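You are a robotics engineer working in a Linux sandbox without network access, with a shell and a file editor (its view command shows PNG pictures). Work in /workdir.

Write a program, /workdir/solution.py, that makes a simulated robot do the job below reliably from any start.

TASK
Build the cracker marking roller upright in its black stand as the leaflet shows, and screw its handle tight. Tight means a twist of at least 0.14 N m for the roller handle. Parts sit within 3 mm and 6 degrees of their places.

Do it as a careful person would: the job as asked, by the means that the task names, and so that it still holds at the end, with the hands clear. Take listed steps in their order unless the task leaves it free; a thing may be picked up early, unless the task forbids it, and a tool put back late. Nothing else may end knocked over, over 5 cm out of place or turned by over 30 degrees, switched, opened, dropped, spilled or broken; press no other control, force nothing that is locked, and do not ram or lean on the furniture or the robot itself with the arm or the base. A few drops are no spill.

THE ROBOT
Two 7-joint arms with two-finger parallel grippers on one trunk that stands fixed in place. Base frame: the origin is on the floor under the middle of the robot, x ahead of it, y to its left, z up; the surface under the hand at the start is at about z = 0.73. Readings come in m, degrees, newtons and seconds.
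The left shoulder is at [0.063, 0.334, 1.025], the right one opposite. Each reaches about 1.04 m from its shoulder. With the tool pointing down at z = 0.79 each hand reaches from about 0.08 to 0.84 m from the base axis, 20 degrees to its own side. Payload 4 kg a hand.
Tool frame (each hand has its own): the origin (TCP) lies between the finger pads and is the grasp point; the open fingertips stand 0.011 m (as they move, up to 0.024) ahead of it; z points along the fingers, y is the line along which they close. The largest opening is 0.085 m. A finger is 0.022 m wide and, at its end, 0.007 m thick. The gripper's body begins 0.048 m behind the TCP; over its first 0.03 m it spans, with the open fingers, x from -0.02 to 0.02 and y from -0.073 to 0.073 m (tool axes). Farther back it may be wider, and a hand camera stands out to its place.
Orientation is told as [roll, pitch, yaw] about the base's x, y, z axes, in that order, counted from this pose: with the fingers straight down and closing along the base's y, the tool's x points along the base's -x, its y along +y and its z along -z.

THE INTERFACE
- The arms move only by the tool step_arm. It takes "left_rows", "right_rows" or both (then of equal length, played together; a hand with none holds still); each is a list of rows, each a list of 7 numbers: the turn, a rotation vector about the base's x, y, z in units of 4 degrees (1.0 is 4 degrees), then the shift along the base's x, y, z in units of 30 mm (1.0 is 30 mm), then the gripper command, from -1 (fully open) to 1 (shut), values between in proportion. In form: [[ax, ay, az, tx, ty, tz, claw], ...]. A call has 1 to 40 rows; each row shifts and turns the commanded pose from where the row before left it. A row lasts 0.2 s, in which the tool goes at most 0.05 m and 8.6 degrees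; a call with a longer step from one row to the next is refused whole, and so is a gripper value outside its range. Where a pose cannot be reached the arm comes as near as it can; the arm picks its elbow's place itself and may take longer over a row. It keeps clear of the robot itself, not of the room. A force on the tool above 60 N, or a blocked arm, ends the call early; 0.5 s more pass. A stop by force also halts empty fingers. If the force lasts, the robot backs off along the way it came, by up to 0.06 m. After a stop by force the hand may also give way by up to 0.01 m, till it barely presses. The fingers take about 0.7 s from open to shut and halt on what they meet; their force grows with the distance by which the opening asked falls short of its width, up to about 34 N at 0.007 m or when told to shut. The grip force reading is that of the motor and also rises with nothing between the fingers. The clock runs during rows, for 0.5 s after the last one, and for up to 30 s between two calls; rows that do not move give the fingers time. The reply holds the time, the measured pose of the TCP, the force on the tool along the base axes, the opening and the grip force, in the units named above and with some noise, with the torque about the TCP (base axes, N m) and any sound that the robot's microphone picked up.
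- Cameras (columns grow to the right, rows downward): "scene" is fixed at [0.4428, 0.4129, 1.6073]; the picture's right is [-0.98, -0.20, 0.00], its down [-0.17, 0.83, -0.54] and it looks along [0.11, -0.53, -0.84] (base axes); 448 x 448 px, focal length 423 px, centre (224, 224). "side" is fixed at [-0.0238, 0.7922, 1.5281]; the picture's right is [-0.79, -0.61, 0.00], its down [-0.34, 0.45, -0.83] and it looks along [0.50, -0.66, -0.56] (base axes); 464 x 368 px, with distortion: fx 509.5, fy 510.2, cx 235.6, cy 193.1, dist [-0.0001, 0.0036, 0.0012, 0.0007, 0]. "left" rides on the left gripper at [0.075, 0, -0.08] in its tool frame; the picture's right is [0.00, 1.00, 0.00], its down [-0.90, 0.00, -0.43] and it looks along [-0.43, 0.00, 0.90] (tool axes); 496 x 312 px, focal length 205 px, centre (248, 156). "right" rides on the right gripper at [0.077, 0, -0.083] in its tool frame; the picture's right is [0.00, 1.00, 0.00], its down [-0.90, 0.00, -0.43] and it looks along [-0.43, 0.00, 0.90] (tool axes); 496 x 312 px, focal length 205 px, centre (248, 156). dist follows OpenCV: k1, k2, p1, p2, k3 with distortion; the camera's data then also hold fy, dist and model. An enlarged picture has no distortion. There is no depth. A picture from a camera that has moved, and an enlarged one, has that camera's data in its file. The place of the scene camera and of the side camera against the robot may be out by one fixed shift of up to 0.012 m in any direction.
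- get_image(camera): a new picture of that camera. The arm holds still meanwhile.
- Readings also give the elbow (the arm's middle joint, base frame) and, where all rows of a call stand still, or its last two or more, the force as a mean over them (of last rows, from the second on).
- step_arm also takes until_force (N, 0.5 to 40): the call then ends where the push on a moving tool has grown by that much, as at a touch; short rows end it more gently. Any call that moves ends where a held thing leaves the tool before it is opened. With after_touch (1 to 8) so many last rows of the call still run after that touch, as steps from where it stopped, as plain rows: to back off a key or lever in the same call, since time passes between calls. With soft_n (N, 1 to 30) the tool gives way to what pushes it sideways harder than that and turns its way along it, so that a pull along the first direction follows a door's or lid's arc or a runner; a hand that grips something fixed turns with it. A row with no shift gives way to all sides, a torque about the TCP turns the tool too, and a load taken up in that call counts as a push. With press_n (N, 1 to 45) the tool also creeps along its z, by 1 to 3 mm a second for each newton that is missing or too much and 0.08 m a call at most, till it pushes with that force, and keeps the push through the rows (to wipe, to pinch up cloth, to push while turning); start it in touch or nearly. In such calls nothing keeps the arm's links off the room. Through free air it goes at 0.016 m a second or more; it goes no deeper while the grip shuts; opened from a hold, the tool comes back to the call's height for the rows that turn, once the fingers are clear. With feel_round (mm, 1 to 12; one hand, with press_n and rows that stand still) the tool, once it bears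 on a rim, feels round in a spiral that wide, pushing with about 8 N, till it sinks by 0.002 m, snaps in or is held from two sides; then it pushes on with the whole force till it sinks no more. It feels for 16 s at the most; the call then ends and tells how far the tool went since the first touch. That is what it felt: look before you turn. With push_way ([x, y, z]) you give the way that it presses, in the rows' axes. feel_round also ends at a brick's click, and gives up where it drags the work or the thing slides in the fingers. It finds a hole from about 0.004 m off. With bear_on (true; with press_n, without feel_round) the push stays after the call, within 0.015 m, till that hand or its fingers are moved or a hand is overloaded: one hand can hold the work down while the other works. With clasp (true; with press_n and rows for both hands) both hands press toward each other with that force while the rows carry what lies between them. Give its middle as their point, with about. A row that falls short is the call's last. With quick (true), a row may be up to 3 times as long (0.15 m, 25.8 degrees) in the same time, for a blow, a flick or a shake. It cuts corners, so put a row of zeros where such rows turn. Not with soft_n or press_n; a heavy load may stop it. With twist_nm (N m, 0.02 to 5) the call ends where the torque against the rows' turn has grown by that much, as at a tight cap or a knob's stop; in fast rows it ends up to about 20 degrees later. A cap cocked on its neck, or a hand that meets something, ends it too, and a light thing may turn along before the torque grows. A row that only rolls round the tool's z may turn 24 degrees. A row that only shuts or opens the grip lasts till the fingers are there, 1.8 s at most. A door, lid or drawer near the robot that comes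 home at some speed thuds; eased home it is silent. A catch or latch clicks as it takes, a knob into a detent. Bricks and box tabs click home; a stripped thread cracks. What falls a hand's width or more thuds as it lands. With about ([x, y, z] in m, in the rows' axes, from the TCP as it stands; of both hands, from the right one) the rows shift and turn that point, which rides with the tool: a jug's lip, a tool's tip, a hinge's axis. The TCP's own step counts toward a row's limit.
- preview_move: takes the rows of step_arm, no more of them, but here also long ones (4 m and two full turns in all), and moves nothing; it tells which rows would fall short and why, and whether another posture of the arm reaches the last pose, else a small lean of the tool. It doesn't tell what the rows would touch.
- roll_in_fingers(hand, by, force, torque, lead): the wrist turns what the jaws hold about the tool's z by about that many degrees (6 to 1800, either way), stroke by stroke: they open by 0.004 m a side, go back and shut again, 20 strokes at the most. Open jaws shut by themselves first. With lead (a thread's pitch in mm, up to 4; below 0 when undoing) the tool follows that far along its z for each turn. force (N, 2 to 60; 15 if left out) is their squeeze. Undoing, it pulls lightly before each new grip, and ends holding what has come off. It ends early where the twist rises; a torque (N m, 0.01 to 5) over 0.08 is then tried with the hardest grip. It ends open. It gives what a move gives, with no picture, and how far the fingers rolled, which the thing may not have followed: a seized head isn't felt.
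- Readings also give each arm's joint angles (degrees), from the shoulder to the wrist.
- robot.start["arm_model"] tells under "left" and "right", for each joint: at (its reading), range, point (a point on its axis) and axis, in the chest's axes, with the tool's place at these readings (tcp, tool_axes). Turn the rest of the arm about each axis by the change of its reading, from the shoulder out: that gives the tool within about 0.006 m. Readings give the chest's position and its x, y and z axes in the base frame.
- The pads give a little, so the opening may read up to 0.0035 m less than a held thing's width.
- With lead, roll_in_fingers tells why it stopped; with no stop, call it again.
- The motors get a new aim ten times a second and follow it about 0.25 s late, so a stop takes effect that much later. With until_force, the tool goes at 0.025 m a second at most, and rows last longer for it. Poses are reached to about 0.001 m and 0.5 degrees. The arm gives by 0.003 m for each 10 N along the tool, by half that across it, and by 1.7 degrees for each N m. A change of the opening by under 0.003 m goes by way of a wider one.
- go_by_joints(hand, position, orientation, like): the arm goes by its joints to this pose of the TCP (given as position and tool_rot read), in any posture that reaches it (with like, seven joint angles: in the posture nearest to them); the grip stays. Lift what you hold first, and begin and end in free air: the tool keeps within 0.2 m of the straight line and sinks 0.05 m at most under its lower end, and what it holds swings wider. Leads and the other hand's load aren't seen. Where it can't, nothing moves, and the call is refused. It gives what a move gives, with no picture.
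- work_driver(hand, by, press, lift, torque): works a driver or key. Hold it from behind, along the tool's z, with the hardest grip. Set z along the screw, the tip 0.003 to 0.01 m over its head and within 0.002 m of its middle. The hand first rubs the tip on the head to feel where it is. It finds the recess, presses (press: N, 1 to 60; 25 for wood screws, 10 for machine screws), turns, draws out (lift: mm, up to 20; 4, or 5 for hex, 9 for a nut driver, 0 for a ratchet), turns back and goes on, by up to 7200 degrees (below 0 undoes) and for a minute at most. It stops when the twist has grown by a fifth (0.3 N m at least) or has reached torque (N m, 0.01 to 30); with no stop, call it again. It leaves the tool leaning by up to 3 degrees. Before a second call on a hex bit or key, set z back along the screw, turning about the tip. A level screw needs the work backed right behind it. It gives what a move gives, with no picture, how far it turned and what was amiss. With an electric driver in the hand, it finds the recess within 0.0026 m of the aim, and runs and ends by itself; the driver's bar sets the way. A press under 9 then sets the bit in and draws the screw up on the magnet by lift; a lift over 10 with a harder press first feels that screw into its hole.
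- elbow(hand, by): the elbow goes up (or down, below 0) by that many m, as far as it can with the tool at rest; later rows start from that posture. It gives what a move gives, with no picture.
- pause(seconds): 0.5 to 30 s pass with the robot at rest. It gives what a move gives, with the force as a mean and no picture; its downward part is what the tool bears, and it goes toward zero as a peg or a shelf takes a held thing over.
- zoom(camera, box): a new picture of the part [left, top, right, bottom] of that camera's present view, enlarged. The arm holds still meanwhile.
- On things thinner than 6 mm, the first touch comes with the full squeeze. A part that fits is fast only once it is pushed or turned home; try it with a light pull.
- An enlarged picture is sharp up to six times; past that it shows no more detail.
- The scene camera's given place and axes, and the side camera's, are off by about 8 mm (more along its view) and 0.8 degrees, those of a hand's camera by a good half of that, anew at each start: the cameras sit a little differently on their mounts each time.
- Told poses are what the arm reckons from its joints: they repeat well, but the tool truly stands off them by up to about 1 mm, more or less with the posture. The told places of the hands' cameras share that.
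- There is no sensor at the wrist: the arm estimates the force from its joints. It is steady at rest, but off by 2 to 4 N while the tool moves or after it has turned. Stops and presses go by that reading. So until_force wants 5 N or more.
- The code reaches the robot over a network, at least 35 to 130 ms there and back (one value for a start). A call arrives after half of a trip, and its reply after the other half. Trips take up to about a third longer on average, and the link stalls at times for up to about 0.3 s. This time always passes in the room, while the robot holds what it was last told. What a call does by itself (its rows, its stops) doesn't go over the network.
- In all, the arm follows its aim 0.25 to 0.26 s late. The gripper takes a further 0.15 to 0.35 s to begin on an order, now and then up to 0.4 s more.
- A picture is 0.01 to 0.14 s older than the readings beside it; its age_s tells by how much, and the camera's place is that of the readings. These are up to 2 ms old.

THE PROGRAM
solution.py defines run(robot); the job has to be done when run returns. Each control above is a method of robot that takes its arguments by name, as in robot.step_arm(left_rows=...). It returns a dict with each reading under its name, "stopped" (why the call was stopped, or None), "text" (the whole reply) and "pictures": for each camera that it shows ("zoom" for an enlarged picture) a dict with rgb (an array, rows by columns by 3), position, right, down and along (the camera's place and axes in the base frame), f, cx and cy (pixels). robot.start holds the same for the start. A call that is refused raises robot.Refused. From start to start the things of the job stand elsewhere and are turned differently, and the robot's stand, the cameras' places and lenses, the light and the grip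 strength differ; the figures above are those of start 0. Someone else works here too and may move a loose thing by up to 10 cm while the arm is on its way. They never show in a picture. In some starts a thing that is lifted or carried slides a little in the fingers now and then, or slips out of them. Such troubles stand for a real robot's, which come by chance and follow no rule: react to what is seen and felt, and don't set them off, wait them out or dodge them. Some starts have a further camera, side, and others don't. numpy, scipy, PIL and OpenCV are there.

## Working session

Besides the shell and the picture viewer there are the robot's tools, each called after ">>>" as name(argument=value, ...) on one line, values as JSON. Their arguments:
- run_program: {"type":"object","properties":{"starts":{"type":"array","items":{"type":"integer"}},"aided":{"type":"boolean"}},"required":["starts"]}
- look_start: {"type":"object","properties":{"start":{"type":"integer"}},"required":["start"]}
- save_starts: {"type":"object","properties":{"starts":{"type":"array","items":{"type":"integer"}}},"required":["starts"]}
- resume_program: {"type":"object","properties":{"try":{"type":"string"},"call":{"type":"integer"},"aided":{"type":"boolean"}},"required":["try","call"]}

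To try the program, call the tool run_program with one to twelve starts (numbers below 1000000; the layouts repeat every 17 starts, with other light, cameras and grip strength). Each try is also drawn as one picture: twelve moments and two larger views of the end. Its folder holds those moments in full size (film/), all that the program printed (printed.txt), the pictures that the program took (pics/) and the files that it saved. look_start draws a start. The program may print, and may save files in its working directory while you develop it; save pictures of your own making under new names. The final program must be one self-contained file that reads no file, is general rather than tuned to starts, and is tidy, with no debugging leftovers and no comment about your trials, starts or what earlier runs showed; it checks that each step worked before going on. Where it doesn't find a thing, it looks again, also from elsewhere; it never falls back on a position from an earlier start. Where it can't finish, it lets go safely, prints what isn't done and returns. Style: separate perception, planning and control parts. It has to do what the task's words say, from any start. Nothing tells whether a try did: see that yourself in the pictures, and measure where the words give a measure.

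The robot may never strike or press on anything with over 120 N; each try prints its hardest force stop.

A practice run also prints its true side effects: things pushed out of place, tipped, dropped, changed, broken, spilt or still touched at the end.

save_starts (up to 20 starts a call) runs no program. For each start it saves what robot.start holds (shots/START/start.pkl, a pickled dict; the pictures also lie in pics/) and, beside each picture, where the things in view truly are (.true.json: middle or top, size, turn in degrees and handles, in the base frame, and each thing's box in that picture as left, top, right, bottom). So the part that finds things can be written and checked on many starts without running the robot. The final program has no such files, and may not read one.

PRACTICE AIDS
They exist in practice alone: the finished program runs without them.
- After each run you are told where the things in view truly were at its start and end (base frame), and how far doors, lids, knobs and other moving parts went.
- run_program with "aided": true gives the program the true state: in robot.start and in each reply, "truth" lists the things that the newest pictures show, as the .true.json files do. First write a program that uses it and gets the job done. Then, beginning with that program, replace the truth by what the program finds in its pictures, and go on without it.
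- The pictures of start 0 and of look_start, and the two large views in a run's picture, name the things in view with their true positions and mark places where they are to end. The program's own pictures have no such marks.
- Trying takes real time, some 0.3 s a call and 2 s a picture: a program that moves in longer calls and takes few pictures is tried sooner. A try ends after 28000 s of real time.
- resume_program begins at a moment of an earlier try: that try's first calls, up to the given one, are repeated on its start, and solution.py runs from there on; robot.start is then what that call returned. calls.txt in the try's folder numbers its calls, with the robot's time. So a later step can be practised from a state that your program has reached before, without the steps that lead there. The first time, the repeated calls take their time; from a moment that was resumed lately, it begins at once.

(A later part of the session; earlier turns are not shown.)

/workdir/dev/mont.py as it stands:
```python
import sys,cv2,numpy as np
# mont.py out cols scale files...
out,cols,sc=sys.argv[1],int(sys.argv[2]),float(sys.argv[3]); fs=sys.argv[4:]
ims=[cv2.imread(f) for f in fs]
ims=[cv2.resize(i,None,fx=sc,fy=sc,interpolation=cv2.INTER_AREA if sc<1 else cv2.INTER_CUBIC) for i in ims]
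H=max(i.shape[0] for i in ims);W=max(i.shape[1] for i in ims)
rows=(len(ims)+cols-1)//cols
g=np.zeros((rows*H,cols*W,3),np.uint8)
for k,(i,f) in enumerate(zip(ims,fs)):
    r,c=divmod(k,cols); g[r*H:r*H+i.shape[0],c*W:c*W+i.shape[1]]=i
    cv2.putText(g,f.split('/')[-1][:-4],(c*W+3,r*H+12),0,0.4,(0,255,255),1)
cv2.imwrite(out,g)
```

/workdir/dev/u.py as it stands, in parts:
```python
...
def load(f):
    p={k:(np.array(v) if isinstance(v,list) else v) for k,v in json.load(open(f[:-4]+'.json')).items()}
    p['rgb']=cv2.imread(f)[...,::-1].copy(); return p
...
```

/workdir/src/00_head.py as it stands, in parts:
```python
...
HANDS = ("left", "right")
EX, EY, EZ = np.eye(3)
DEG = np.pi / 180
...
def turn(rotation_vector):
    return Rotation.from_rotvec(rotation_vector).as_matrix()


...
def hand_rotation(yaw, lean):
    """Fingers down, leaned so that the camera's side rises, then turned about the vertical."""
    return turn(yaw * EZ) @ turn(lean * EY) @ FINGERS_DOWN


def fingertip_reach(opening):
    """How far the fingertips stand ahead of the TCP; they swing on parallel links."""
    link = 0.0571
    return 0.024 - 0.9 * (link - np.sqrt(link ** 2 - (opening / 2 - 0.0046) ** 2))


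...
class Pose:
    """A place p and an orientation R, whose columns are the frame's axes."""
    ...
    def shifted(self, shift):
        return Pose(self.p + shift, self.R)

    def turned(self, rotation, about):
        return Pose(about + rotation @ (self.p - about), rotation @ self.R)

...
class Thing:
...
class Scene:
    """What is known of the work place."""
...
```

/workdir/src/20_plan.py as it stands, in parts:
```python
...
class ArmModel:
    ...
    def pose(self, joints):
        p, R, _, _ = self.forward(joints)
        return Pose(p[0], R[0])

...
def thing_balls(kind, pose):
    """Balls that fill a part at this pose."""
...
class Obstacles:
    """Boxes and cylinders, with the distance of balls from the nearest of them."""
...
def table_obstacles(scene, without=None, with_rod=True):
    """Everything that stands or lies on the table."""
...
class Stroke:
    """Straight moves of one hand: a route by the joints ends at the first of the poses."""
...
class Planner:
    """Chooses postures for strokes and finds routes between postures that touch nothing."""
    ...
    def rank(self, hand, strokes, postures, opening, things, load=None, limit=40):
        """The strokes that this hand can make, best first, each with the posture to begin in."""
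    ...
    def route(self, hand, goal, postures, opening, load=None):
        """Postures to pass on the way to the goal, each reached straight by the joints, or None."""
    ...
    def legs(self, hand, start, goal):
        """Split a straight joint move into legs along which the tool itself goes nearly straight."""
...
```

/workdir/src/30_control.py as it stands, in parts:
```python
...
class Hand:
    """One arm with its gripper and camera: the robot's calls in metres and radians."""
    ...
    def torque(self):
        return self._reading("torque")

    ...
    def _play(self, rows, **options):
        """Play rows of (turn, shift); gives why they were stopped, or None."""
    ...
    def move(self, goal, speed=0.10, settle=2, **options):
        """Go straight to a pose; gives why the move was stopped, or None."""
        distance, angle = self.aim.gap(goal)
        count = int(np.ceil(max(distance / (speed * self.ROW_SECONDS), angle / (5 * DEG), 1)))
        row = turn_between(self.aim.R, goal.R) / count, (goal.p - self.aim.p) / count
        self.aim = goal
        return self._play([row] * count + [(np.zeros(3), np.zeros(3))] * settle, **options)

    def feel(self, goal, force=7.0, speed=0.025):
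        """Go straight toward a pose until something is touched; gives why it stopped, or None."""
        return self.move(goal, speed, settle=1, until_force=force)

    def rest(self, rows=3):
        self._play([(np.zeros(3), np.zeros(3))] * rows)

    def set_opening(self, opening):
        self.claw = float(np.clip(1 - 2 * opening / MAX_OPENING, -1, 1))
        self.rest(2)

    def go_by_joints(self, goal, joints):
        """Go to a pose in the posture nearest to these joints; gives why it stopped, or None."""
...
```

View /workdir/runs/007_start1/film.png

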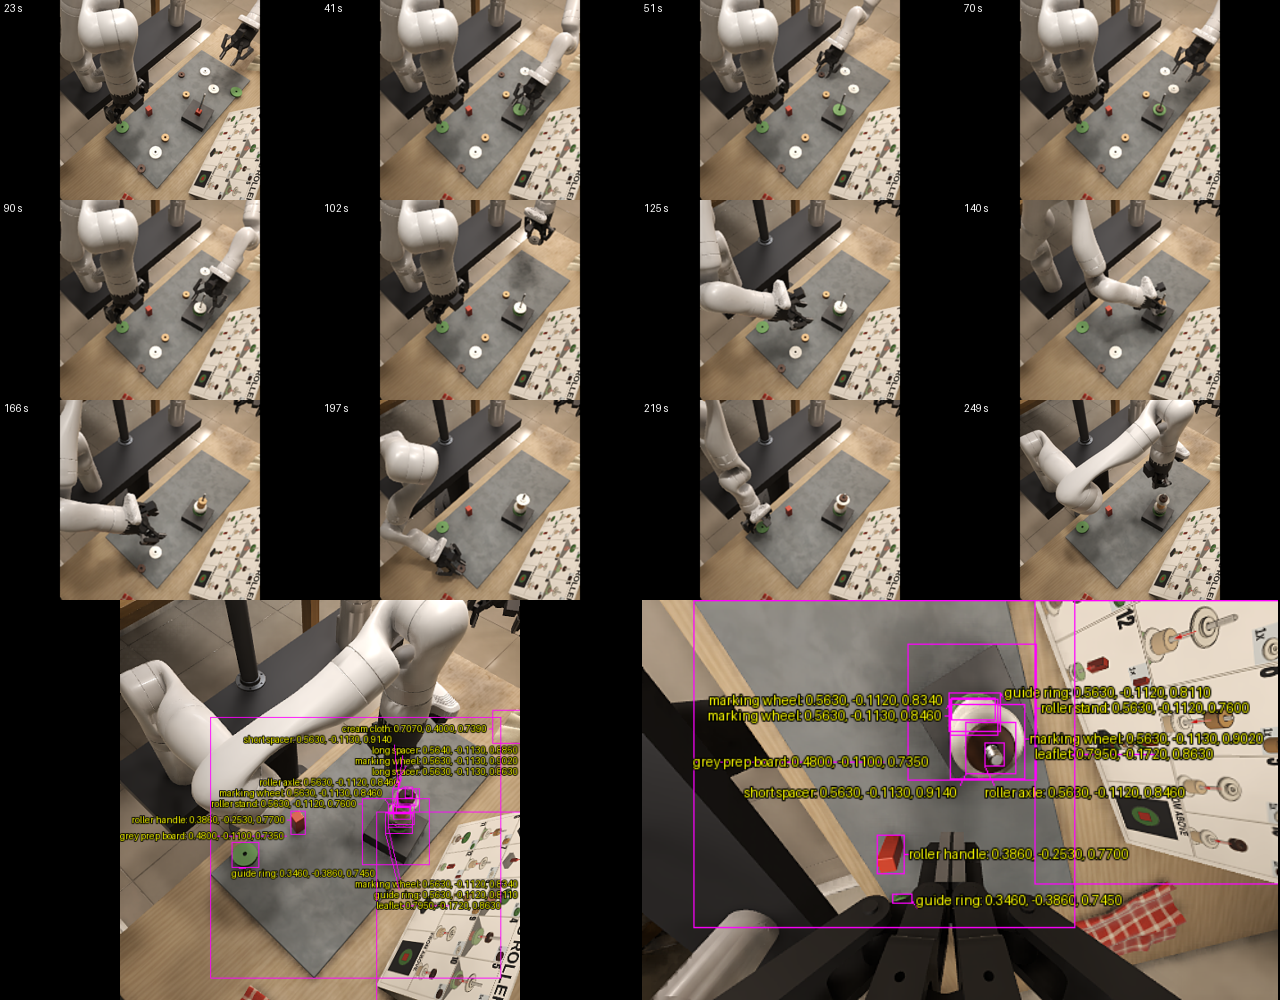

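```bash
cd /workdir; grep -n "" runs/007_start1/calls.txt | sed -n '115,145p' | cut -d: -f2 | tr '\n' ';'; echo; grep -n "grip" runs/007_start1/printed.txt | cut -c1-100; python3 - <<E
import json
for t in json.load(open('/workdir/shots/1/pics/000_scene.true.json'))['things']:
    if t['name'] in('leaflet','roller handle','roller axle','roller stand'): print(t)
E
```

```text
115 180.0 s get_image;116 181.7 s step_arm;117 183.7 s step_arm;118 185.8 s step_arm;119 186.8 s step_arm;120 187.7 s step_arm;121 190.7 s step_arm;122 192.6 s step_arm;123 194.0 s step_arm;124 196.8 s step_arm;125 198.7 s step_arm;126 201.2 s step_arm;127 201.4 s get_image;128 201.5 s zoom;129 203.3 s step_arm;130 205.0 s step_arm;131 207.2 s step_arm;132 208.3 s step_arm;133 209.2 s step_arm;134 212.5 s step_arm;135 215.5 s step_arm;136 219.1 s step_arm;137 221.7 s step_arm;138 224.5 s step_arm;139 227.4 s step_arm;140 227.6 s get_image;141 227.8 s zoom;142 229.2 s step_arm;143 230.0 s step_arm;144 230.2 s get_image;145 231.6 s step_arm;
7:right grip 1 w 0.0336 26.6 F [0.1, 1.4, -0.9]
14:right grip -0.2705882352941178 w 0.0544 0.0 F [1.0, -0.1, -0.1]
20:right grip 1 w 0.0336 26.8 F [1.1, -0.6, -0.5]
27:right grip -0.2705882352941178 w 0.0536 0.1 F [0.1, 1.1, 0.8]
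34:right grip 1 w 0.0536 27.0 F [-0.4, 0.7, 0.7]
47:right grip -0.7411764705882351 w 0.0744 0.1 F [0.0, 0.2, 0.1]
53:right grip 1 w 0.0336 26.4 F [-0.9, 0.6, -0.6]
60:right grip -0.2705882352941178 w 0.0536 0.0 F [-0.9, -0.3, -1.6]
66:right grip 1 w 0.0 20.8 F [-2.7, -2.6, -0.7]
78:right grip -0.8352941176470587 w 0.078 0.0 F [0.2, -1.5, -0.1]
85:right grip 1 w 0.0 22.0 F [-0.1, -1.6, 0.1]
{'name': 'roller stand', 'centre': [0.563, -0.112, 0.76], 'size': [0.11, 0.11, 0.04], 'yaw': 99.0, 'tilt': 0, 'foot_top_z': [0.74, 0.78], 'box': [271, 222, 346, 296]}
{'name': 'roller axle', 'centre': [0.38, -0.12, 0.752], 'size': [0.024, 0.024, 0.2], 'yaw': 99.0, 'tilt': 90, 'foot_top_z': [0.74, 0.764], 'box': [207, 180, 272, 242]}
{'name': 'roller handle', 'centre': [0.386, -0.253, 0.77], 'size': [0.024, 0.024, 0.06], 'yaw': -13.0, 'tilt': 0, 'foot_top_z': [0.74, 0.8], 'box': [191, 236, 207, 262]}
```

```bash
cd /workdir; cat > dev/h.py <<'E'
import time,pickle
for _f in ('00_head','20_plan','30_control'):
    exec(open('/workdir/src/%s.py'%_f).read())
class HandCamera:
    def __init__(s,*a): pass
    def picture(s,raw,o): return raw
import cv2
np.set_printoptions(precision=4,suppress=True,linewidth=200)
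def proj(pic,P):
    d=np.array(P)-pic['position']; z=d@pic['along']
    return np.stack([pic['cx']+pic['f']*(d@pic['right'])/z, pic['cy']+pic['f']*(d@pic['down'])/z],-1)
class W:
    def __init__(s,robot,start):
        s.robot=robot; s.scene=Scene(); s.pl=Planner(start,s.scene); s.rd=dict(robot.start)
        if 'pictures' not in robot.start or 'left' not in robot.start['pictures']: robot.start['pictures']=start['pictures']
        s.H={h:Hand(robot,h,s.rd) for h in HANDS}
    def post(s): return {h:s.H[h].joints for h in HANDS}
    def goto(s,h,strokes,opening=0.06,load=None,things=None):
        rk=s.pl.rank(h,strokes,s.post(),opening,things or Obstacles(),load)
        for st in rk[:4]:
            r=s.pl.route(h,st.joints,s.post(),opening,load)
            if r is None: print('no route'); continue
            for q in r:
                for l in s.pl.legs(h,s.H[h].joints,q):
                    x=s.H[h].go_by_joints(s.pl.arms[h].pose(l),l)
                    if x: print('STOP',x)
            s.H[h].move(st.poses[0])
            return st
        raise Exception('FAIL %s %d'%(h,len(rk)))
    def show(s,h,tag=''):
        H=s.H[h]; print(tag,'p',H.pose.p,'rot',s.rd[h+'_tool_rot'],'F',H.force,'T',H.torque,'w',H.opening,'t',s.rd['t'])
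    def truth(s,h,*names):
        r=s.robot.get_image(camera=h)
        for t in r.get('truth',[]):
            if any(n in t['name'] for n in names): print('   TRUTH',{k:v for k,v in t.items() if k not in('box','size')})
        return r['pictures'][h]
    def zoom_at(s,c,P,half,pic):
        u,v=proj(pic,P); d=(np.array(P)-pic['position'])@pic['along']; H,W=pic['rgb'].shape[:2]
        hy=half*pic['f']/d; hx=hy*W/H
        b=[max(0,u-hx),max(0,v-hy),min(W,u+hx),min(H,v+hy)]
        return s.robot.zoom(camera=c,box=[int(round(x)) for x in b])['pictures']['zoom']
E
cat > solution.py <<'E'
exec(open('/workdir/dev/h.py').read())
def run(robot):
    w=W(robot,pickle.load(open('/workdir/shots/1/start.pkl','rb'))); sc=w.scene
    sc.board=Thing('board',Pose(np.array([0.48,-0.11,0.735])))
    sc.stand=Thing('stand',Pose(np.array([0.563,-0.112,0.76]),turn(99*DEG*EZ))); sc.stack_height=0.114
    sc.leaflet=Pose(np.array([0.70,-0.16,0.73]))
    h='right'; H=w.H[h]; A=sc.tip
    C=np.array([0.346,-0.386,0.745]); D=.058;T=.01
    hd=Thing('handle',Pose(np.array([0.386,-0.253,0.77]),turn(-13*DEG*EZ))); sc.loose=[hd]
    S=[]
    for yaw in range(0,360,15):
        R=hand_rotation(yaw*DEG,47*DEG); inh=np.array([-0.011,0,fingertip_reach(D)])+R.T@EZ*(T/2-0.0015)
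        g=Pose(C-R@inh,R); S.append(Stroke([g.shifted(0.08*EZ),g],hold=Pose(inh,R.T)))
    st=w.goto(h,S,0.078,things=table_obstacles(sc)); H.set_opening(0.078)
    H.move(st.poses[1],0.05); H.set_opening(0); H.rest(3); w.show(h,'ring'); H.move(st.poses[0])
    inh=st.hold.p; S=[]
    for yaw in range(0,360,15):
        R=hand_rotation(yaw*DEG,47*DEG); g=Pose(A-R@inh,R); S.append(Stroke([g.shifted(0.03*EZ),g.shifted(-0.01*EZ)]))
    st=w.goto(h,S,0.058,load=thing_balls('guide ring',st.hold))
    print(H.feel(st.poses[1])); w.show(h,'placed'); H.set_opening(0.078); H.rest(2); H.move(H.aim.shifted(-0.06*H.aim.axis))
    sc.stack_height=0.124; sc.loose=[]
    S=[]
    for k in range(4):
        R=hand_rotation((-13+90*k)*DEG,0); g=Pose(np.array([0.386,-0.253,0.797]),R); S.append(Stroke([g.shifted(0.08*EZ),g]))
    st=w.goto(h,S,0.078); H.set_opening(0.05); H.move(st.poses[1],0.05); 
    w.truth(h,'handle')
    H.set_opening(0); H.rest(3); w.show(h,'handle'); H.move(st.poses[0])
    w.truth(h,'handle')
    S=[]
    for yaw in range(150,300,15):
        R=hand_rotation(yaw*DEG,0); g=Pose(A+0.057*EZ,R); S.append(Stroke([g.shifted(0.015*EZ),g.shifted(-0.016*EZ)],abs(yaw-240)*0.01))
    st=w.goto(h,S,0.024,load=thing_balls('handle',Pose(np.array([0,0,0.027]))))
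    pic=w.truth(h,'handle','axle','ring'); w.zoom_at(h,A+0.01*EZ,0.03,pic)
    H.rest(4); w.show(h,'over'); print(np.degrees(H.joints))
    print(H.feel(st.poses[1],6,0.01)); H.rest(4); w.show(h,'touch')
    pic=w.truth(h,'handle','axle'); w.zoom_at(h,A+0.0*EZ,0.03,pic)
E
```

```text
(no output)
```

>>> resume_program(try="007_start1", call=133, aided=true)

```text
start 1: the program ran to its end; ended at 280 s after 36 calls; force stops 0; side effects: roller handle is still touched; picture: runs/012_start1/film.png
truly, at the start (base frame, m): roller stand middle [0.563, -0.112, 0.76], turned 99.0 degrees; roller axle middle [0.38, -0.12, 0.752], turned 99.0 degrees; guide ring middle [0.346, -0.386, 0.745], turned -71.0 degrees; short spacer middle [0.353, 0.027, 0.746], turned -141.0 degrees; marking wheel middle [0.431, 0.13, 0.746], turned 124.0 degrees; long spacer middle [0.525, -0.294, 0.751], turned 82.0 degrees; marking wheel middle [0.536, -0.368, 0.746], turned 142.0 degrees; long spacer middle [0.452, -0.058, 0.751], turned -114.0 degrees; marking wheel middle [0.53, 0.069, 0.746], turned 71.0 degrees; short spacer middle [0.54, -0.457, 0.746], turned -15.0 degrees; guide ring middle [0.624, 0.131, 0.745], turned -31.0 degrees; roller handle middle [0.386, -0.253, 0.77], turned -13.0 degrees; grey prep board middle [0.48, -0.11, 0.735], turned -90.0 degrees
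truly, at the end (base frame, m): roller stand middle [0.563, -0.112, 0.76], turned 99.0 degrees; roller axle middle [0.563, -0.112, 0.846], turned -81.0 degrees; guide ring middle [0.564, -0.112, 0.924], turned 61.0 degrees; short spacer middle [0.562, -0.112, 0.822], turned -138.0 degrees; marking wheel middle [0.563, -0.112, 0.846], turned 128.0 degrees; long spacer middle [0.563, -0.112, 0.863], turned 81.0 degrees; marking wheel middle [0.563, -0.112, 0.901], turned 142.0 degrees; long spacer middle [0.564, -0.112, 0.884], turned -113.0 degrees; marking wheel middle [0.563, -0.112, 0.834], turned 72.0 degrees; short spacer middle [0.564, -0.112, 0.913], turned -21.0 degrees; guide ring middle [0.563, -0.112, 0.811], turned -32.0 degrees; roller handle middle [0.563, -0.112, 0.966], turned 60.0 degrees; grey prep board middle [0.48, -0.11, 0.735], turned -90.0 degrees; leaflet middle [0.795, -0.172, 0.863], turned -79.0 degrees; cream cloth middle [0.707, 0.4, 0.739], its own corners [[0.584, 0.305, 0.731], [0.591, 0.456, 0.731], [0.829, 0.501, 0.731], [0.828, 0.34, 0.731]], 43% lying open
ring p [ 0.3514 -0.3826  0.7631] rot [-0.2, 46.8, 29.9] F [ 0.5 -1.7  2.6] T [ 0.62 -0.57 -0.33] w 0.0568 t 226.0
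None
placed p [ 0.5565 -0.1102  0.9539] rot [0.2, 47.1, 165.1] F [0.4 2.4 0. ] T [-0.21  0.01 -0.27] w 0.0568 t 238.8
   TRUTH {'name': 'roller handle', 'centre': [0.386, -0.253, 0.77], 'yaw': -13.0, 'tilt': 0, 'foot_top_z': [0.74, 0.8]}
handle p [ 0.386  -0.253   0.7975] rot [-0.1, 0.0, 166.9] F [-1.1  1.2 -0.4] T [-0.37  0.06  0.08] w 0.024 t 261.5
   TRUTH {'name': 'roller handle', 'centre': [0.386, -0.253, 0.85], 'yaw': -13.0, 'tilt': 0, 'foot_top_z': [0.82, 0.88]}
   TRUTH {'name': 'roller axle', 'centre': [0.563, -0.112, 0.846], 'yaw': -81.0, 'tilt': 0, 'foot_top_z': [0.746, 0.946]}
   TRUTH {'name': 'guide ring', 'centre': [0.563, -0.112, 0.924], 'yaw': 61.0, 'tilt': 0, 'foot_top_z': [0.919, 0.929]}
   TRUTH {'name': 'guide ring', 'centre': [0.563, -0.111, 0.811], 'yaw': -32.0, 'tilt': 0, 'foot_top_z': [0.806, 0.816]}
   TRUTH {'name': 'roller handle', 'centre': [0.563, -0.112, 0.991], 'yaw': 60.0, 'tilt': 0, 'foot_top_z': [0.961, 1.021]}
over p [ 0.5628 -0.112   1.018 ] rot [0.0, -0.1, -120.0] F [-0.6  1.1  0. ] T [-0.34  0.05  0.14] w 0.024 t 274.2
[22.6 34.3 -1.3 63.9  0.8 81.8 36.1]
stopped in row 16 (right hand): the force on the tool changed by as much as was asked; the commanded pose now lies on the row's line, as far along as the tool got
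touch p [ 0.5631 -0.112   0.9934] rot [0.0, -0.1, -120.0] F [-1.  -1.7  0.4] T [ 0.39  0.02 -0.08] w 0.024 t 279.5
   TRUTH {'name': 'roller axle', 'centre': [0.563, -0.112, 0.846], 'yaw': -81.0, 'tilt': 0, 'foot_top_z': [0.746, 0.946]}
   TRUTH {'name': 'roller handle', 'centre': [0.563, -0.112, 0.966], 'yaw': 60.0, 'tilt': 0, 'foot_top_z': [0.936, 0.996]}
```

```bash
cd /workdir; ls runs/012_start1/pics; tail -4 runs/012_start1/calls.txt; python3 dev/mont.py /tmp/m.png 3 1 $(ls runs/012_start1/pics/*.png | tail -6)
```

```text
190_right.json
190_right.png
194_right.json
194_right.png
200_right.json
200_right.png
201_zoom.json
201_zoom.png
205_right.json
205_right.png
206_zoom.json
206_zoom.png
166 278.1 s step_arm
167 279.5 s step_arm
168 279.7 s get_image
169 279.8 s zoom
```

View /tmp/m.png

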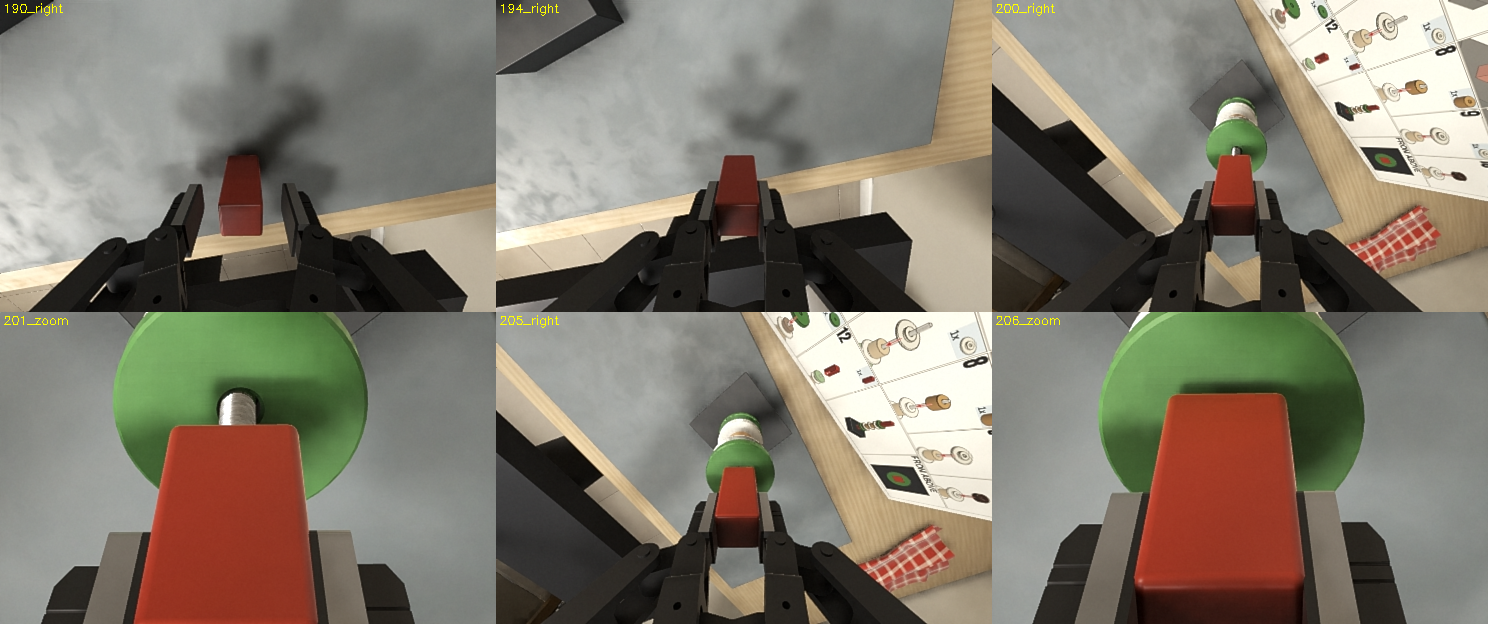

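```bash
cd /workdir; python3 -c "
import pickle
s=pickle.load(open('shots/1/start.pkl','rb')); print(s['arm_model']['right']['range'], s['arm_model']['right']['axis'])"
cat > solution.py <<'E'
exec(open('/workdir/dev/h.py').read())
def run(robot):
    w=W(robot,pickle.load(open('/workdir/shots/1/start.pkl','rb'))); sc=w.scene
    h='right'; w.rd.update(robot.pause(seconds=0.5)); H=w.H[h]; H.aim=H.pose; H.claw=1
    for k in range(6):
        r=robot.roll_in_fingers(hand=h,by=450,force=20,torque=0.22,lead=1.25); w.rd.update(r)
        print(r['stopped'],'|',r['text'][:400], {k:v for k,v in r.items() if not k.startswith(('left','right','chest','text','truth','pictures'))}); w.show(h); print(np.degrees(H.joints))
        w.truth(h,'handle','axle','stand')
        if 'twist' in str(r['stopped']): break
E
sed -i "s/s.scene=Scene(); s.pl=Planner(start,s.scene); s.rd=dict(robot.start)/s.scene=Scene(); s.pl=Planner(start,s.scene); s.rd=dict(robot.start); s.rd.update(robot.pause(seconds=0.5))/" dev/h.py
```

```text
[[-175.0, 175.0], [-126.0, 126.0], [-175.0, 175.0], [2.0, 145.0], [-175.0, 175.0], [-117.0, 117.0], [-175.0, 175.0]] [[0.0, 0.0, 1.0], [-0.6665, 0.7455, 0.0], [-0.2727, -0.2438, -0.9307], [0.4516, 0.8218, -0.3475], [-0.8405, 0.5225, 0.1433], [0.5279, 0.8493, -0.0003], [-0.0005, 0.0007, 1.0]]
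```

>>> resume_program(try="012_start1", call=167, aided=true)

```text
start 1: the program ran to its end; ended at 409 s after 10 calls; force stops 0; side effects: none; picture: runs/013_start1/film.png
truly, at the start (base frame, m): roller stand middle [0.563, -0.112, 0.76], turned 99.0 degrees; roller axle middle [0.38, -0.12, 0.752], turned 99.0 degrees; guide ring middle [0.346, -0.386, 0.745], turned -71.0 degrees; short spacer middle [0.353, 0.027, 0.746], turned -141.0 degrees; marking wheel middle [0.431, 0.13, 0.746], turned 124.0 degrees; long spacer middle [0.525, -0.294, 0.751], turned 82.0 degrees; marking wheel middle [0.536, -0.368, 0.746], turned 142.0 degrees; long spacer middle [0.452, -0.058, 0.751], turned -114.0 degrees; marking wheel middle [0.53, 0.069, 0.746], turned 71.0 degrees; short spacer middle [0.54, -0.457, 0.746], turned -15.0 degrees; guide ring middle [0.624, 0.131, 0.745], turned -31.0 degrees; roller handle middle [0.386, -0.253, 0.77], turned -13.0 degrees; grey prep board middle [0.48, -0.11, 0.735], turned -90.0 degrees
truly, at the end (base frame, m): roller stand middle [0.563, -0.112, 0.76], turned 99.0 degrees; roller axle middle [0.563, -0.112, 0.846], turned -83.0 degrees; guide ring middle [0.563, -0.112, 0.924], turned 58.0 degrees; short spacer middle [0.562, -0.112, 0.822], turned -141.0 degrees; marking wheel middle [0.562, -0.112, 0.846], turned 125.0 degrees; long spacer middle [0.563, -0.112, 0.863], turned 79.0 degrees; marking wheel middle [0.563, -0.112, 0.901], turned 139.0 degrees; long spacer middle [0.563, -0.112, 0.884], turned -116.0 degrees; marking wheel middle [0.563, -0.112, 0.834], turned 69.0 degrees; short spacer middle [0.563, -0.112, 0.913], turned -24.0 degrees; guide ring middle [0.563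, -0.111, 0.811], turned -35.0 degrees; roller handle middle [0.563, -0.112, 0.961], turned 58.0 degrees; grey prep board middle [0.48, -0.11, 0.735], turned -90.0 degrees; leaflet middle [0.795, -0.172, 0.863], turned -79.0 degrees; cream cloth middle [0.707, 0.4, 0.739], its own corners [[0.584, 0.305, 0.731], [0.591, 0.456, 0.731], [0.829, 0.501, 0.731], [0.828, 0.34, 0.731]], 43% lying open
_z': [0.74, 0.78]}
   TRUTH {'name': 'roller axle', 'centre': [0.563, -0.112, 0.846], 'yaw': -83.0, 'tilt': 0, 'foot_top_z': [0.746, 0.946]}
   TRUTH {'name': 'roller handle', 'centre': [0.563, -0.112, 0.963], 'yaw': -120.0, 'tilt': 0, 'foot_top_z': [0.933, 0.993]}
None | t: 393.8
left_position: [0.4516, 0.3503, 0.9995]
left_tool_rot: [0.0, -0.3, 120.0]
left_wrist_force: [1.4, -0.9, -0.5]
left_mean force: [1.83, -0.76, -0.45]
left_torque: [0.24, 0.15, 0.13]
left_width: 0.0852
left_gripper_force: 0.1
left_joint angles: [-27.8, 17.3, -32.4, 98.0, 10.1, 67.9, 52.6]
left_elbow: [0.165, 0.392, 1.4281]
right_position: [0.5618, -0.1123, 0.9895]
right_tool_rot: [-1.2, -0.4 {'stopped': None, 't': 393.8, 'hardest press of base, trunk or arm so far': '31 N', 'stops so far': 2, 'fingers rolled': 450.0, 'strokes': 4}
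 p [ 0.5618 -0.1123  0.9895] rot [-1.2, -0.4, 149.8] F [-0.5 -0.4 -0.2] T [0.09 0.07 0.02] w 0.036 t 393.8
[ 26.3  34.3   6.6  69.3  -4.9  76.  -49.9]
   TRUTH {'name': 'roller stand', 'centre': [0.563, -0.112, 0.76], 'yaw': 99.0, 'tilt': 0, 'foot_top_z': [0.74, 0.78]}
   TRUTH {'name': 'roller axle', 'centre': [0.563, -0.112, 0.846], 'yaw': -83.0, 'tilt': 0, 'foot_top_z': [0.746, 0.946]}
   TRUTH {'name': 'roller handle', 'centre': [0.563, -0.112, 0.961], 'yaw': 150.0, 'tilt': 0, 'foot_top_z': [0.931, 0.991]}
the twist at the wrist rose to the torque asked for | t: 408.6
left_position: [0.4516, 0.3503, 0.9995]
left_tool_rot: [0.0, -0.3, 120.0]
left_wrist_force: [0.7, -0.3, 0.7]
left_mean force: [1.15, -0.52, 1.21]
left_torque: [0.23, 0.13, 0.13]
left_width: 0.0852
left_gripper_force: 0.0
left_joint angles: [-27.8, 17.3, -32.4, 97.9, 10.1, 67.9, 52.7]
left_elbow: [0.165, 0.392, 1.4281]
right_position: [0.5621, -0.1124, 0.9895]
right_tool_rot: [0.0, -1.5, 5 {'stopped': 'the twist at the wrist rose to the torque asked for', 't': 408.6, 'hardest press of base, trunk or arm so far': '31 N', 'stops so far': 2, 'fingers rolled': 71.0, 'strokes': 3}
 p [ 0.5621 -0.1124  0.9895] rot [0.0, -1.5, 56.7] F [ 0.9 -0.4 -0.2] T [ 0.47  0.1  -0.2 ] w 0.036 t 408.6
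[  38.    35.3   28.2   70.6  -17.3   76.9 -134. ]
   TRUTH {'name': 'roller stand', 'centre': [0.563, -0.112, 0.76], 'yaw': 99.0, 'tilt': 0, 'foot_top_z': [0.74, 0.78]}
   TRUTH {'name': 'roller axle', 'centre': [0.563, -0.112, 0.846], 'yaw': -83.0, 'tilt': 0, 'foot_top_z': [0.746, 0.946]}
   TRUTH {'name': 'roller handle', 'centre': [0.563, -0.112, 0.961], 'yaw': 58.0, 'tilt': 0, 'foot_top_z': [0.931, 0.991]}
```

```bash
cd /workdir; grep -E "^ p|TRUTH.*handle|fingers rolled" runs/013_start1/printed.txt | cut -c1-330; cat runs/013_start1/calls.txt | tail -11; python3 dev/mont.py /tmp/m.png 2 1 $(ls runs/013_start1/pics/*.png | tail -4)
```

```text
right_tool_rot: [0.0, -0.3, 150 {'stopped': None, 't': 315.9, 'hardest press of base, trunk or arm so far': '31 N', 'stops so far': 2, 'fingers rolled': 450.0, 'strokes': 4}
 p [ 0.5629 -0.1119  0.9918] rot [0.0, -0.3, 150.1] F [-0.8 -1.  -0.5] T [0.15 0.06 0.1 ] w 0.036 t 315.9
   TRUTH {'name': 'roller handle', 'centre': [0.563, -0.112, 0.965], 'yaw': -30.0, 'tilt': 0, 'foot_top_z': [0.935, 0.995]}
right_tool_rot: [0.3, -0.6, 60 {'stopped': None, 't': 350.3, 'hardest press of base, trunk or arm so far': '31 N', 'stops so far': 2, 'fingers rolled': 450.0, 'strokes': 4}
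 p [ 0.5625 -0.1116  0.991 ] rot [0.3, -0.6, 60.0] F [ 1.2 -1.5  1.2] T [ 0.55  0.09 -0.17] w 0.036 t 350.3
   TRUTH {'name': 'roller handle', 'centre': [0.563, -0.112, 0.963], 'yaw': -120.0, 'tilt': 0, 'foot_top_z': [0.933, 0.993]}
right_tool_rot: [-1.2, -0.4 {'stopped': None, 't': 393.8, 'hardest press of base, trunk or arm so far': '31 N', 'stops so far': 2, 'fingers rolled': 450.0, 'strokes': 4}
 p [ 0.5618 -0.1123  0.9895] rot [-1.2, -0.4, 149.8] F [-0.5 -0.4 -0.2] T [0.09 0.07 0.02] w 0.036 t 393.8
   TRUTH {'name': 'roller handle', 'centre': [0.563, -0.112, 0.961], 'yaw': 150.0, 'tilt': 0, 'foot_top_z': [0.931, 0.991]}
right_tool_rot: [0.0, -1.5, 5 {'stopped': 'the twist at the wrist rose to the torque asked for', 't': 408.6, 'hardest press of base, trunk or arm so far': '31 N', 'stops so far': 2, 'fingers rolled': 71.0, 'strokes': 3}
 p [ 0.5621 -0.1124  0.9895] rot [0.0, -1.5, 56.7] F [ 0.9 -0.4 -0.2] T [ 0.47  0.1  -0.2 ] w 0.036 t 408.6
   TRUTH {'name': 'roller handle', 'centre': [0.563, -0.112, 0.961], 'yaw': 58.0, 'tilt': 0, 'foot_top_z': [0.931, 0.991]}
167 279.5 s step_arm
168 280.7 s pause
169 281.8 s pause
170 315.9 s roll_in_fingers
171 316.1 s get_image
172 350.3 s roll_in_fingers
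173 350.4 s get_image
174 393.8 s roll_in_fingers
175 393.9 s get_image
176 408.6 s roll_in_fingers
177 408.7 s get_image
```

View /tmp/m.png

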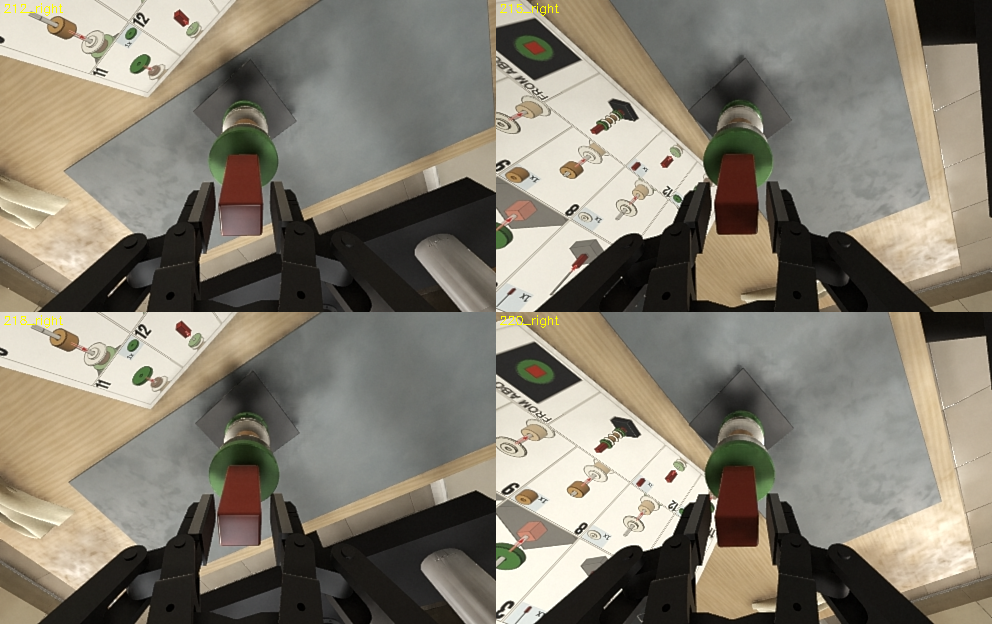

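```bash
cd /workdir; cat > solution.py <<'E'
exec(open('/workdir/dev/h.py').read())
def run(robot):
    w=W(robot,pickle.load(open('/workdir/shots/1/start.pkl','rb'))); sc=w.scene
    h='right'; H=w.H[h]; H.claw=1-2*0.036/0.085
    H.move(Pose(np.array([0.563,-0.112,0.9885]),hand_rotation(150*DEG,0)))
    H.set_opening(0); H.rest(4); w.show(h)
    def st(a):
        x=H.move(H.aim.turned(turn(-a*DEG*EZ),H.aim.p),settle=0)
        ts=[]
        for k in range(4):
            H.rest(2); ts.append(H.torque[2])
        r=robot.get_image(camera=h) if abs(a)<6 else {'truth':[]}
        print(x,w.rd[h+'_tool_rot'][2],'Tz',ts,'F',H.force,H.opening,[(t['name'][7:],t['yaw']) for t in r['truth'] if 'roller' in t['name']],w.rd.get('sound'))
    for a in [10]*7+[4]*12+[-4]*10: st(a)
E
```

```text
(no output)
```

>>> resume_program(try="013_start1", call=175, aided=true)

```text
start 1: the program ran to its end; ended at 554 s after 171 calls; force stops 0; side effects: roller handle is still touched; picture: runs/014_start1/film.png
truly, at the start (base frame, m): roller stand middle [0.563, -0.112, 0.76], turned 99.0 degrees; roller axle middle [0.38, -0.12, 0.752], turned 99.0 degrees; guide ring middle [0.346, -0.386, 0.745], turned -71.0 degrees; short spacer middle [0.353, 0.027, 0.746], turned -141.0 degrees; marking wheel middle [0.431, 0.13, 0.746], turned 124.0 degrees; long spacer middle [0.525, -0.294, 0.751], turned 82.0 degrees; marking wheel middle [0.536, -0.368, 0.746], turned 142.0 degrees; long spacer middle [0.452, -0.058, 0.751], turned -114.0 degrees; marking wheel middle [0.53, 0.069, 0.746], turned 71.0 degrees; short spacer middle [0.54, -0.457, 0.746], turned -15.0 degrees; guide ring middle [0.624, 0.131, 0.745], turned -31.0 degrees; roller handle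 middle [0.386, -0.253, 0.77], turned -13.0 degrees; grey prep board middle [0.48, -0.11, 0.735], turned -90.0 degrees
truly, at the end (base frame, m): roller stand middle [0.563, -0.112, 0.76], turned 98.0 degrees; roller axle middle [0.563, -0.112, 0.846], turned -79.0 degrees; guide ring middle [0.563, -0.112, 0.925], turned 63.0 degrees; short spacer middle [0.562, -0.112, 0.822], turned -136.0 degrees; marking wheel middle [0.562, -0.112, 0.846], turned 130.0 degrees; long spacer middle [0.563, -0.112, 0.863], turned 83.0 degrees; marking wheel middle [0.563, -0.112, 0.902], turned 144.0 degrees; long spacer middle [0.563, -0.112, 0.885], turned -111.0 degrees; marking wheel middle [0.563, -0.112, 0.834], turned 74.0 degrees; short spacer middle [0.563, -0.112, 0.914], turned -19.0 degrees; guide ring middle [0.563, -0.112, 0.811], turned -30.0 degrees; roller handle middle [0.563, -0.112, 0.962], turned 72.0 degrees; grey prep board middle [0.48, -0.11, 0.735], turned -90.0 degrees; leaflet middle [0.795, -0.172, 0.863], turned -79.0 degrees; cream cloth middle [0.707, 0.4, 0.739], its own corners [[0.584, 0.305, 0.731], [0.591, 0.456, 0.731], [0.829, 0.501, 0.731], [0.828, 0.34, 0.731]], 43% lying open
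(0.49), np.float64(0.48)] F [ 0.4 -1.3  1.1] 0.0264 [('stand', 99.0), ('axle', -84.0), ('handle', 56.0)] None
None 45.7 Tz [np.float64(0.71), np.float64(0.68), np.float64(0.61), np.float64(0.62)] F [ 2.  -0.4  0.3] 0.028 [('stand', 99.0), ('axle', -84.0), ('handle', 56.0)] None
None 41.3 Tz [np.float64(0.56), np.float64(0.54), np.float64(0.57), np.float64(0.57)] F [3.4 0.2 0.5] 0.0292 [('stand', 99.0), ('axle', -84.0), ('handle', 56.0)] None
None 37.4 Tz [np.float64(0.4), np.float64(0.39), np.float64(0.37), np.float64(0.38)] F [3.  1.  0.3] 0.0304 [('stand', 99.0), ('axle', -84.0), ('handle', 56.0)] None
None 33.3 Tz [np.float64(0.29), np.float64(0.28), np.float64(0.24), np.float64(0.24)] F [2.5 0.5 0.6] 0.0312 [('stand', 98.0), ('axle', -84.0), ('handle', 56.0)] None
None 36.1 Tz [np.float64(-0.36), np.float64(-0.35), np.float64(-0.36), np.float64(-0.37)] F [ 1.8 -0.5  0.7] 0.0308 [('stand', 98.0), ('axle', -83.0), ('handle', 57.0)] None
None 40.5 Tz [np.float64(-0.08), np.float64(-0.05), np.float64(-0.04), np.float64(-0.04)] F [0.8 0.5 0.9] 0.0296 [('stand', 98.0), ('axle', -84.0), ('handle', 57.0)] None
None 44.8 Tz [np.float64(-0.1), np.float64(-0.11), np.float64(-0.1), np.float64(-0.08)] F [ 0.8 -1.4  0.5] 0.0284 [('stand', 98.0), ('axle', -84.0), ('handle', 56.0)] None
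None 48.8 Tz [np.float64(0.01), np.float64(0.03), np.float64(0.06), np.float64(0.05)] F [ 0.1 -0.8  1.1] 0.0268 [('stand', 98.0), ('axle', -84.0), ('handle', 56.0)] None
None 52.8 Tz [np.float64(0.19), np.float64(0.17), np.float64(0.16), np.float64(0.17)] F [ 0.6 -0.3  0.7] 0.0252 [('stand', 98.0), ('axle', -84.0), ('handle', 56.0)] None
None 56.1 Tz [np.float64(-0.25), np.float64(-0.27), np.float64(-0.26), np.float64(-0.26)] F [ 0.5 -0.6  0.6] 0.024 [('stand', 98.0), ('axle', -84.0), ('handle', 57.0)] None
None 60.2 Tz [np.float64(-0.11), np.float64(-0.09), np.float64(-0.11), np.float64(-0.17)] F [ 0.3 -1.   0. ] 0.024 [('stand', 98.0), ('axle', -80.0), ('handle', 61.0)] None
None 63.9 Tz [np.float64(-0.51), np.float64(-0.49), np.float64(-0.5), np.float64(-0.51)] F [ 0.1 -0.9  0. ] 0.024 [('stand', 98.0), ('axle', -79.0), ('handle', 64.0)] None
None 67.7 Tz [np.float64(-0.38), np.float64(-0.41), np.float64(-0.43), np.float64(-0.41)] F [ 0.2 -0.9 -0.1] 0.024 [('stand', 98.0), ('axle', -79.0), ('handle', 68.0)] None
None 71.7 Tz [np.float64(-0.35), np.float64(-0.32), np.float64(-0.36), np.float64(-0.36)] F [ 0.  -0.7  0.1] 0.024 [('stand', 98.0), ('axle', -79.0), ('handle', 72.0)] None
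```

```bash
cd /workdir; cat runs/014_start1/printed.txt | sed 's/np.float64//g' | cut -c1-220
```

```text
 p [ 0.563  -0.1121  0.9886] rot [-0.2, 0.2, 150.1] F [0.3 0.1 1.4] T [-0.01  0.25  0.1 ] w 0.024 t 399.3
None 140.2 Tz [(0.03), (-0.02), (-0.03), (-0.02)] F [-0.8 -1.1 -0.5] 0.024 [] None
None 130.1 Tz [(-0.06), (-0.05), (-0.01), (0.01)] F [-0.6 -0.9 -0.5] 0.024 [] None
None 120.0 Tz [(0.11), (0.15), (0.11), (0.08)] F [ 0.1 -0.2 -0.2] 0.024 [] None
None 110.1 Tz [(0.01), (0.02), (0.0), (-0.05)] F [-0.7 -0.7 -0.7] 0.024 [] None
None 100.4 Tz [(-0.08), (-0.1), (-0.1), (-0.11)] F [0.1 0.3 0.5] 0.024 [] None
None 90.1 Tz [(-0.21), (-0.21), (-0.27), (-0.23)] F [-0.6 -0.6  0.4] 0.024 [] None
None 80.4 Tz [(-0.1), (-0.14), (-0.15), (-0.19)] F [ 0.2 -0.5 -0.1] 0.024 [] None
None 76.6 Tz [(0.03), (0.02), (-0.02), (0.01)] F [-0.2 -1.1  0.5] 0.024 [('stand', 99.0), ('axle', -83.0), ('handle', 77.0)] None
None 72.4 Tz [(-0.05), (-0.06), (-0.12), (-0.12)] F [ 0.6 -1.   1.3] 0.024 [('stand', 99.0), ('axle', -83.0), ('handle', 72.0)] None
None 68.5 Tz [(0.08), (0.09), (0.06), (0.05)] F [ 0.3 -0.8  1.1] 0.024 [('stand', 99.0), ('axle', -83.0), ('handle', 69.0)] None
None 64.4 Tz [(-0.07), (-0.06), (-0.05), (-0.06)] F [ 0.8 -2.   0.3] 0.024 [('stand', 99.0), ('axle', -83.0), ('handle', 65.0)] None
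None 60.8 Tz [(0.0), (-0.01), (-0.03), (-0.04)] F [ 0.6 -1.4  0.3] 0.024 [('stand', 99.0), ('axle', -84.0), ('handle', 61.0)] None
None 56.8 Tz [(0.09), (0.09), (0.08), (0.06)] F [-0.1 -1.9  0.4] 0.024 [('stand', 99.0), ('axle', -84.0), ('handle', 57.0)] None
None 53.7 Tz [(0.6), (0.61), (0.62), (0.62)] F [-0.5 -1.9  1. ] 0.0248 [('stand', 99.0), ('axle', -84.0), ('handle', 56.0)] None
None 49.5 Tz [(0.58), (0.49), (0.49), (0.48)] F [ 0.4 -1.3  1.1] 0.0264 [('stand', 99.0), ('axle', -84.0), ('handle', 56.0)] None
None 45.7 Tz [(0.71), (0.68), (0.61), (0.62)] F [ 2.  -0.4  0.3] 0.028 [('stand', 99.0), ('axle', -84.0), ('handle', 56.0)] None
None 41.3 Tz [(0.56), (0.54), (0.57), (0.57)] F [3.4 0.2 0.5] 0.0292 [('stand', 99.0), ('axle', -84.0), ('handle', 56.0)] None
None 37.4 Tz [(0.4), (0.39), (0.37), (0.38)] F [3.  1.  0.3] 0.0304 [('stand', 99.0), ('axle', -84.0), ('handle', 56.0)] None
None 33.3 Tz [(0.29), (0.28), (0.24), (0.24)] F [2.5 0.5 0.6] 0.0312 [('stand', 98.0), ('axle', -84.0), ('handle', 56.0)] None
None 36.1 Tz [(-0.36), (-0.35), (-0.36), (-0.37)] F [ 1.8 -0.5  0.7] 0.0308 [('stand', 98.0), ('axle', -83.0), ('handle', 57.0)] None
None 40.5 Tz [(-0.08), (-0.05), (-0.04), (-0.04)] F [0.8 0.5 0.9] 0.0296 [('stand', 98.0), ('axle', -84.0), ('handle', 57.0)] None
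None 44.8 Tz [(-0.1), (-0.11), (-0.1), (-0.08)] F [ 0.8 -1.4  0.5] 0.0284 [('stand', 98.0), ('axle', -84.0), ('handle', 56.0)] None
None 48.8 Tz [(0.01), (0.03), (0.06), (0.05)] F [ 0.1 -0.8  1.1] 0.0268 [('stand', 98.0), ('axle', -84.0), ('handle', 56.0)] None
None 52.8 Tz [(0.19), (0.17), (0.16), (0.17)] F [ 0.6 -0.3  0.7] 0.0252 [('stand', 98.0), ('axle', -84.0), ('handle', 56.0)] None
None 56.1 Tz [(-0.25), (-0.27), (-0.26), (-0.26)] F [ 0.5 -0.6  0.6] 0.024 [('stand', 98.0), ('axle', -84.0), ('handle', 57.0)] None
None 60.2 Tz [(-0.11), (-0.09), (-0.11), (-0.17)] F [ 0.3 -1.   0. ] 0.024 [('stand', 98.0), ('axle', -80.0), ('handle', 61.0)] None
None 63.9 Tz [(-0.51), (-0.49), (-0.5), (-0.51)] F [ 0.1 -0.9  0. ] 0.024 [('stand', 98.0), ('axle', -79.0), ('handle', 64.0)] None
None 67.7 Tz [(-0.38), (-0.41), (-0.43), (-0.41)] F [ 0.2 -0.9 -0.1] 0.024 [('stand', 98.0), ('axle', -79.0), ('handle', 68.0)] None
None 71.7 Tz [(-0.35), (-0.32), (-0.36), (-0.36)] F [ 0.  -0.7  0.1] 0.024 [('stand', 98.0), ('axle', -79.0), ('handle', 72.0)] None
```

```bash
cd /workdir; cat > solution.py <<'E'
exec(open('/workdir/dev/h.py').read())
def run(robot):
    w=W(robot,pickle.load(open('/workdir/shots/1/start.pkl','rb'))); sc=w.scene
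    h='right'; H=w.H[h]
    H.claw=1
    H.move(H.aim.shifted(-0.001*EZ))
    def tz():
        ts=[]
        for k in range(3): H.rest(2); ts.append(H.torque[2])
        return np.mean(ts)
    def tr():
        r=robot.get_image(camera=h); return [(t['name'][7:],t['yaw'],t['foot_top_z'][0],t['tilt']) for t in r['truth'] if 'roller' in t['name']]
    total=0
    H.set_opening(0.0215); H.rest(2)
    print('soft',H.opening,w.rd['right_gripper_force'])
    for k in range(11):
        base=H.aim; done=0; pried=False
        while done<179:
            n=int(np.ceil((180-done)/6)); a=(180-done)/n*DEG
            x=H._play([(-a*EZ,-a/2/np.pi*0.00125*EZ)]*n+[(np.zeros(3),)*2]*2,twist_nm=0.2)
            if x: done=(-np.degrees(np.arctan2((H.pose.R@base.R.T)[1,0],(H.pose.R@base.R.T)[0,0]))+20)%360-20
            else: done=180; H.aim=Pose(base.p-0.000625*EZ,turn(np.pi*EZ)@base.R)
            print(k,x,round(done),H.opening,w.rd['right_gripper_force'],H.force,H.torque,H.pose.p,w.rd['t'])
            if H.opening>0.0247: pried=True; break
        if pried:
            a=tz(); print(H.opening,w.rd['right_gripper_force'],tr()); H.set_opening(0.04); H.rest(2); b=tz(); print('twist',a,b,a-b,tr()); break
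        H.set_opening(0.04); H.rest(1)
        H._play([(22.5*DEG*EZ,np.zeros(3))]*8+[(np.zeros(3),)*2]*2); H.aim=Pose(H.aim.p,base.R)
        H.set_opening(0.0215); H.rest(2); print('  regrip',H.opening,w.rd['right_gripper_force'],np.degrees(H.joints).round(),tr() if k%3==0 else '')
    print(w.rd['text'][-300:])
E
```

```text
(no output)
```

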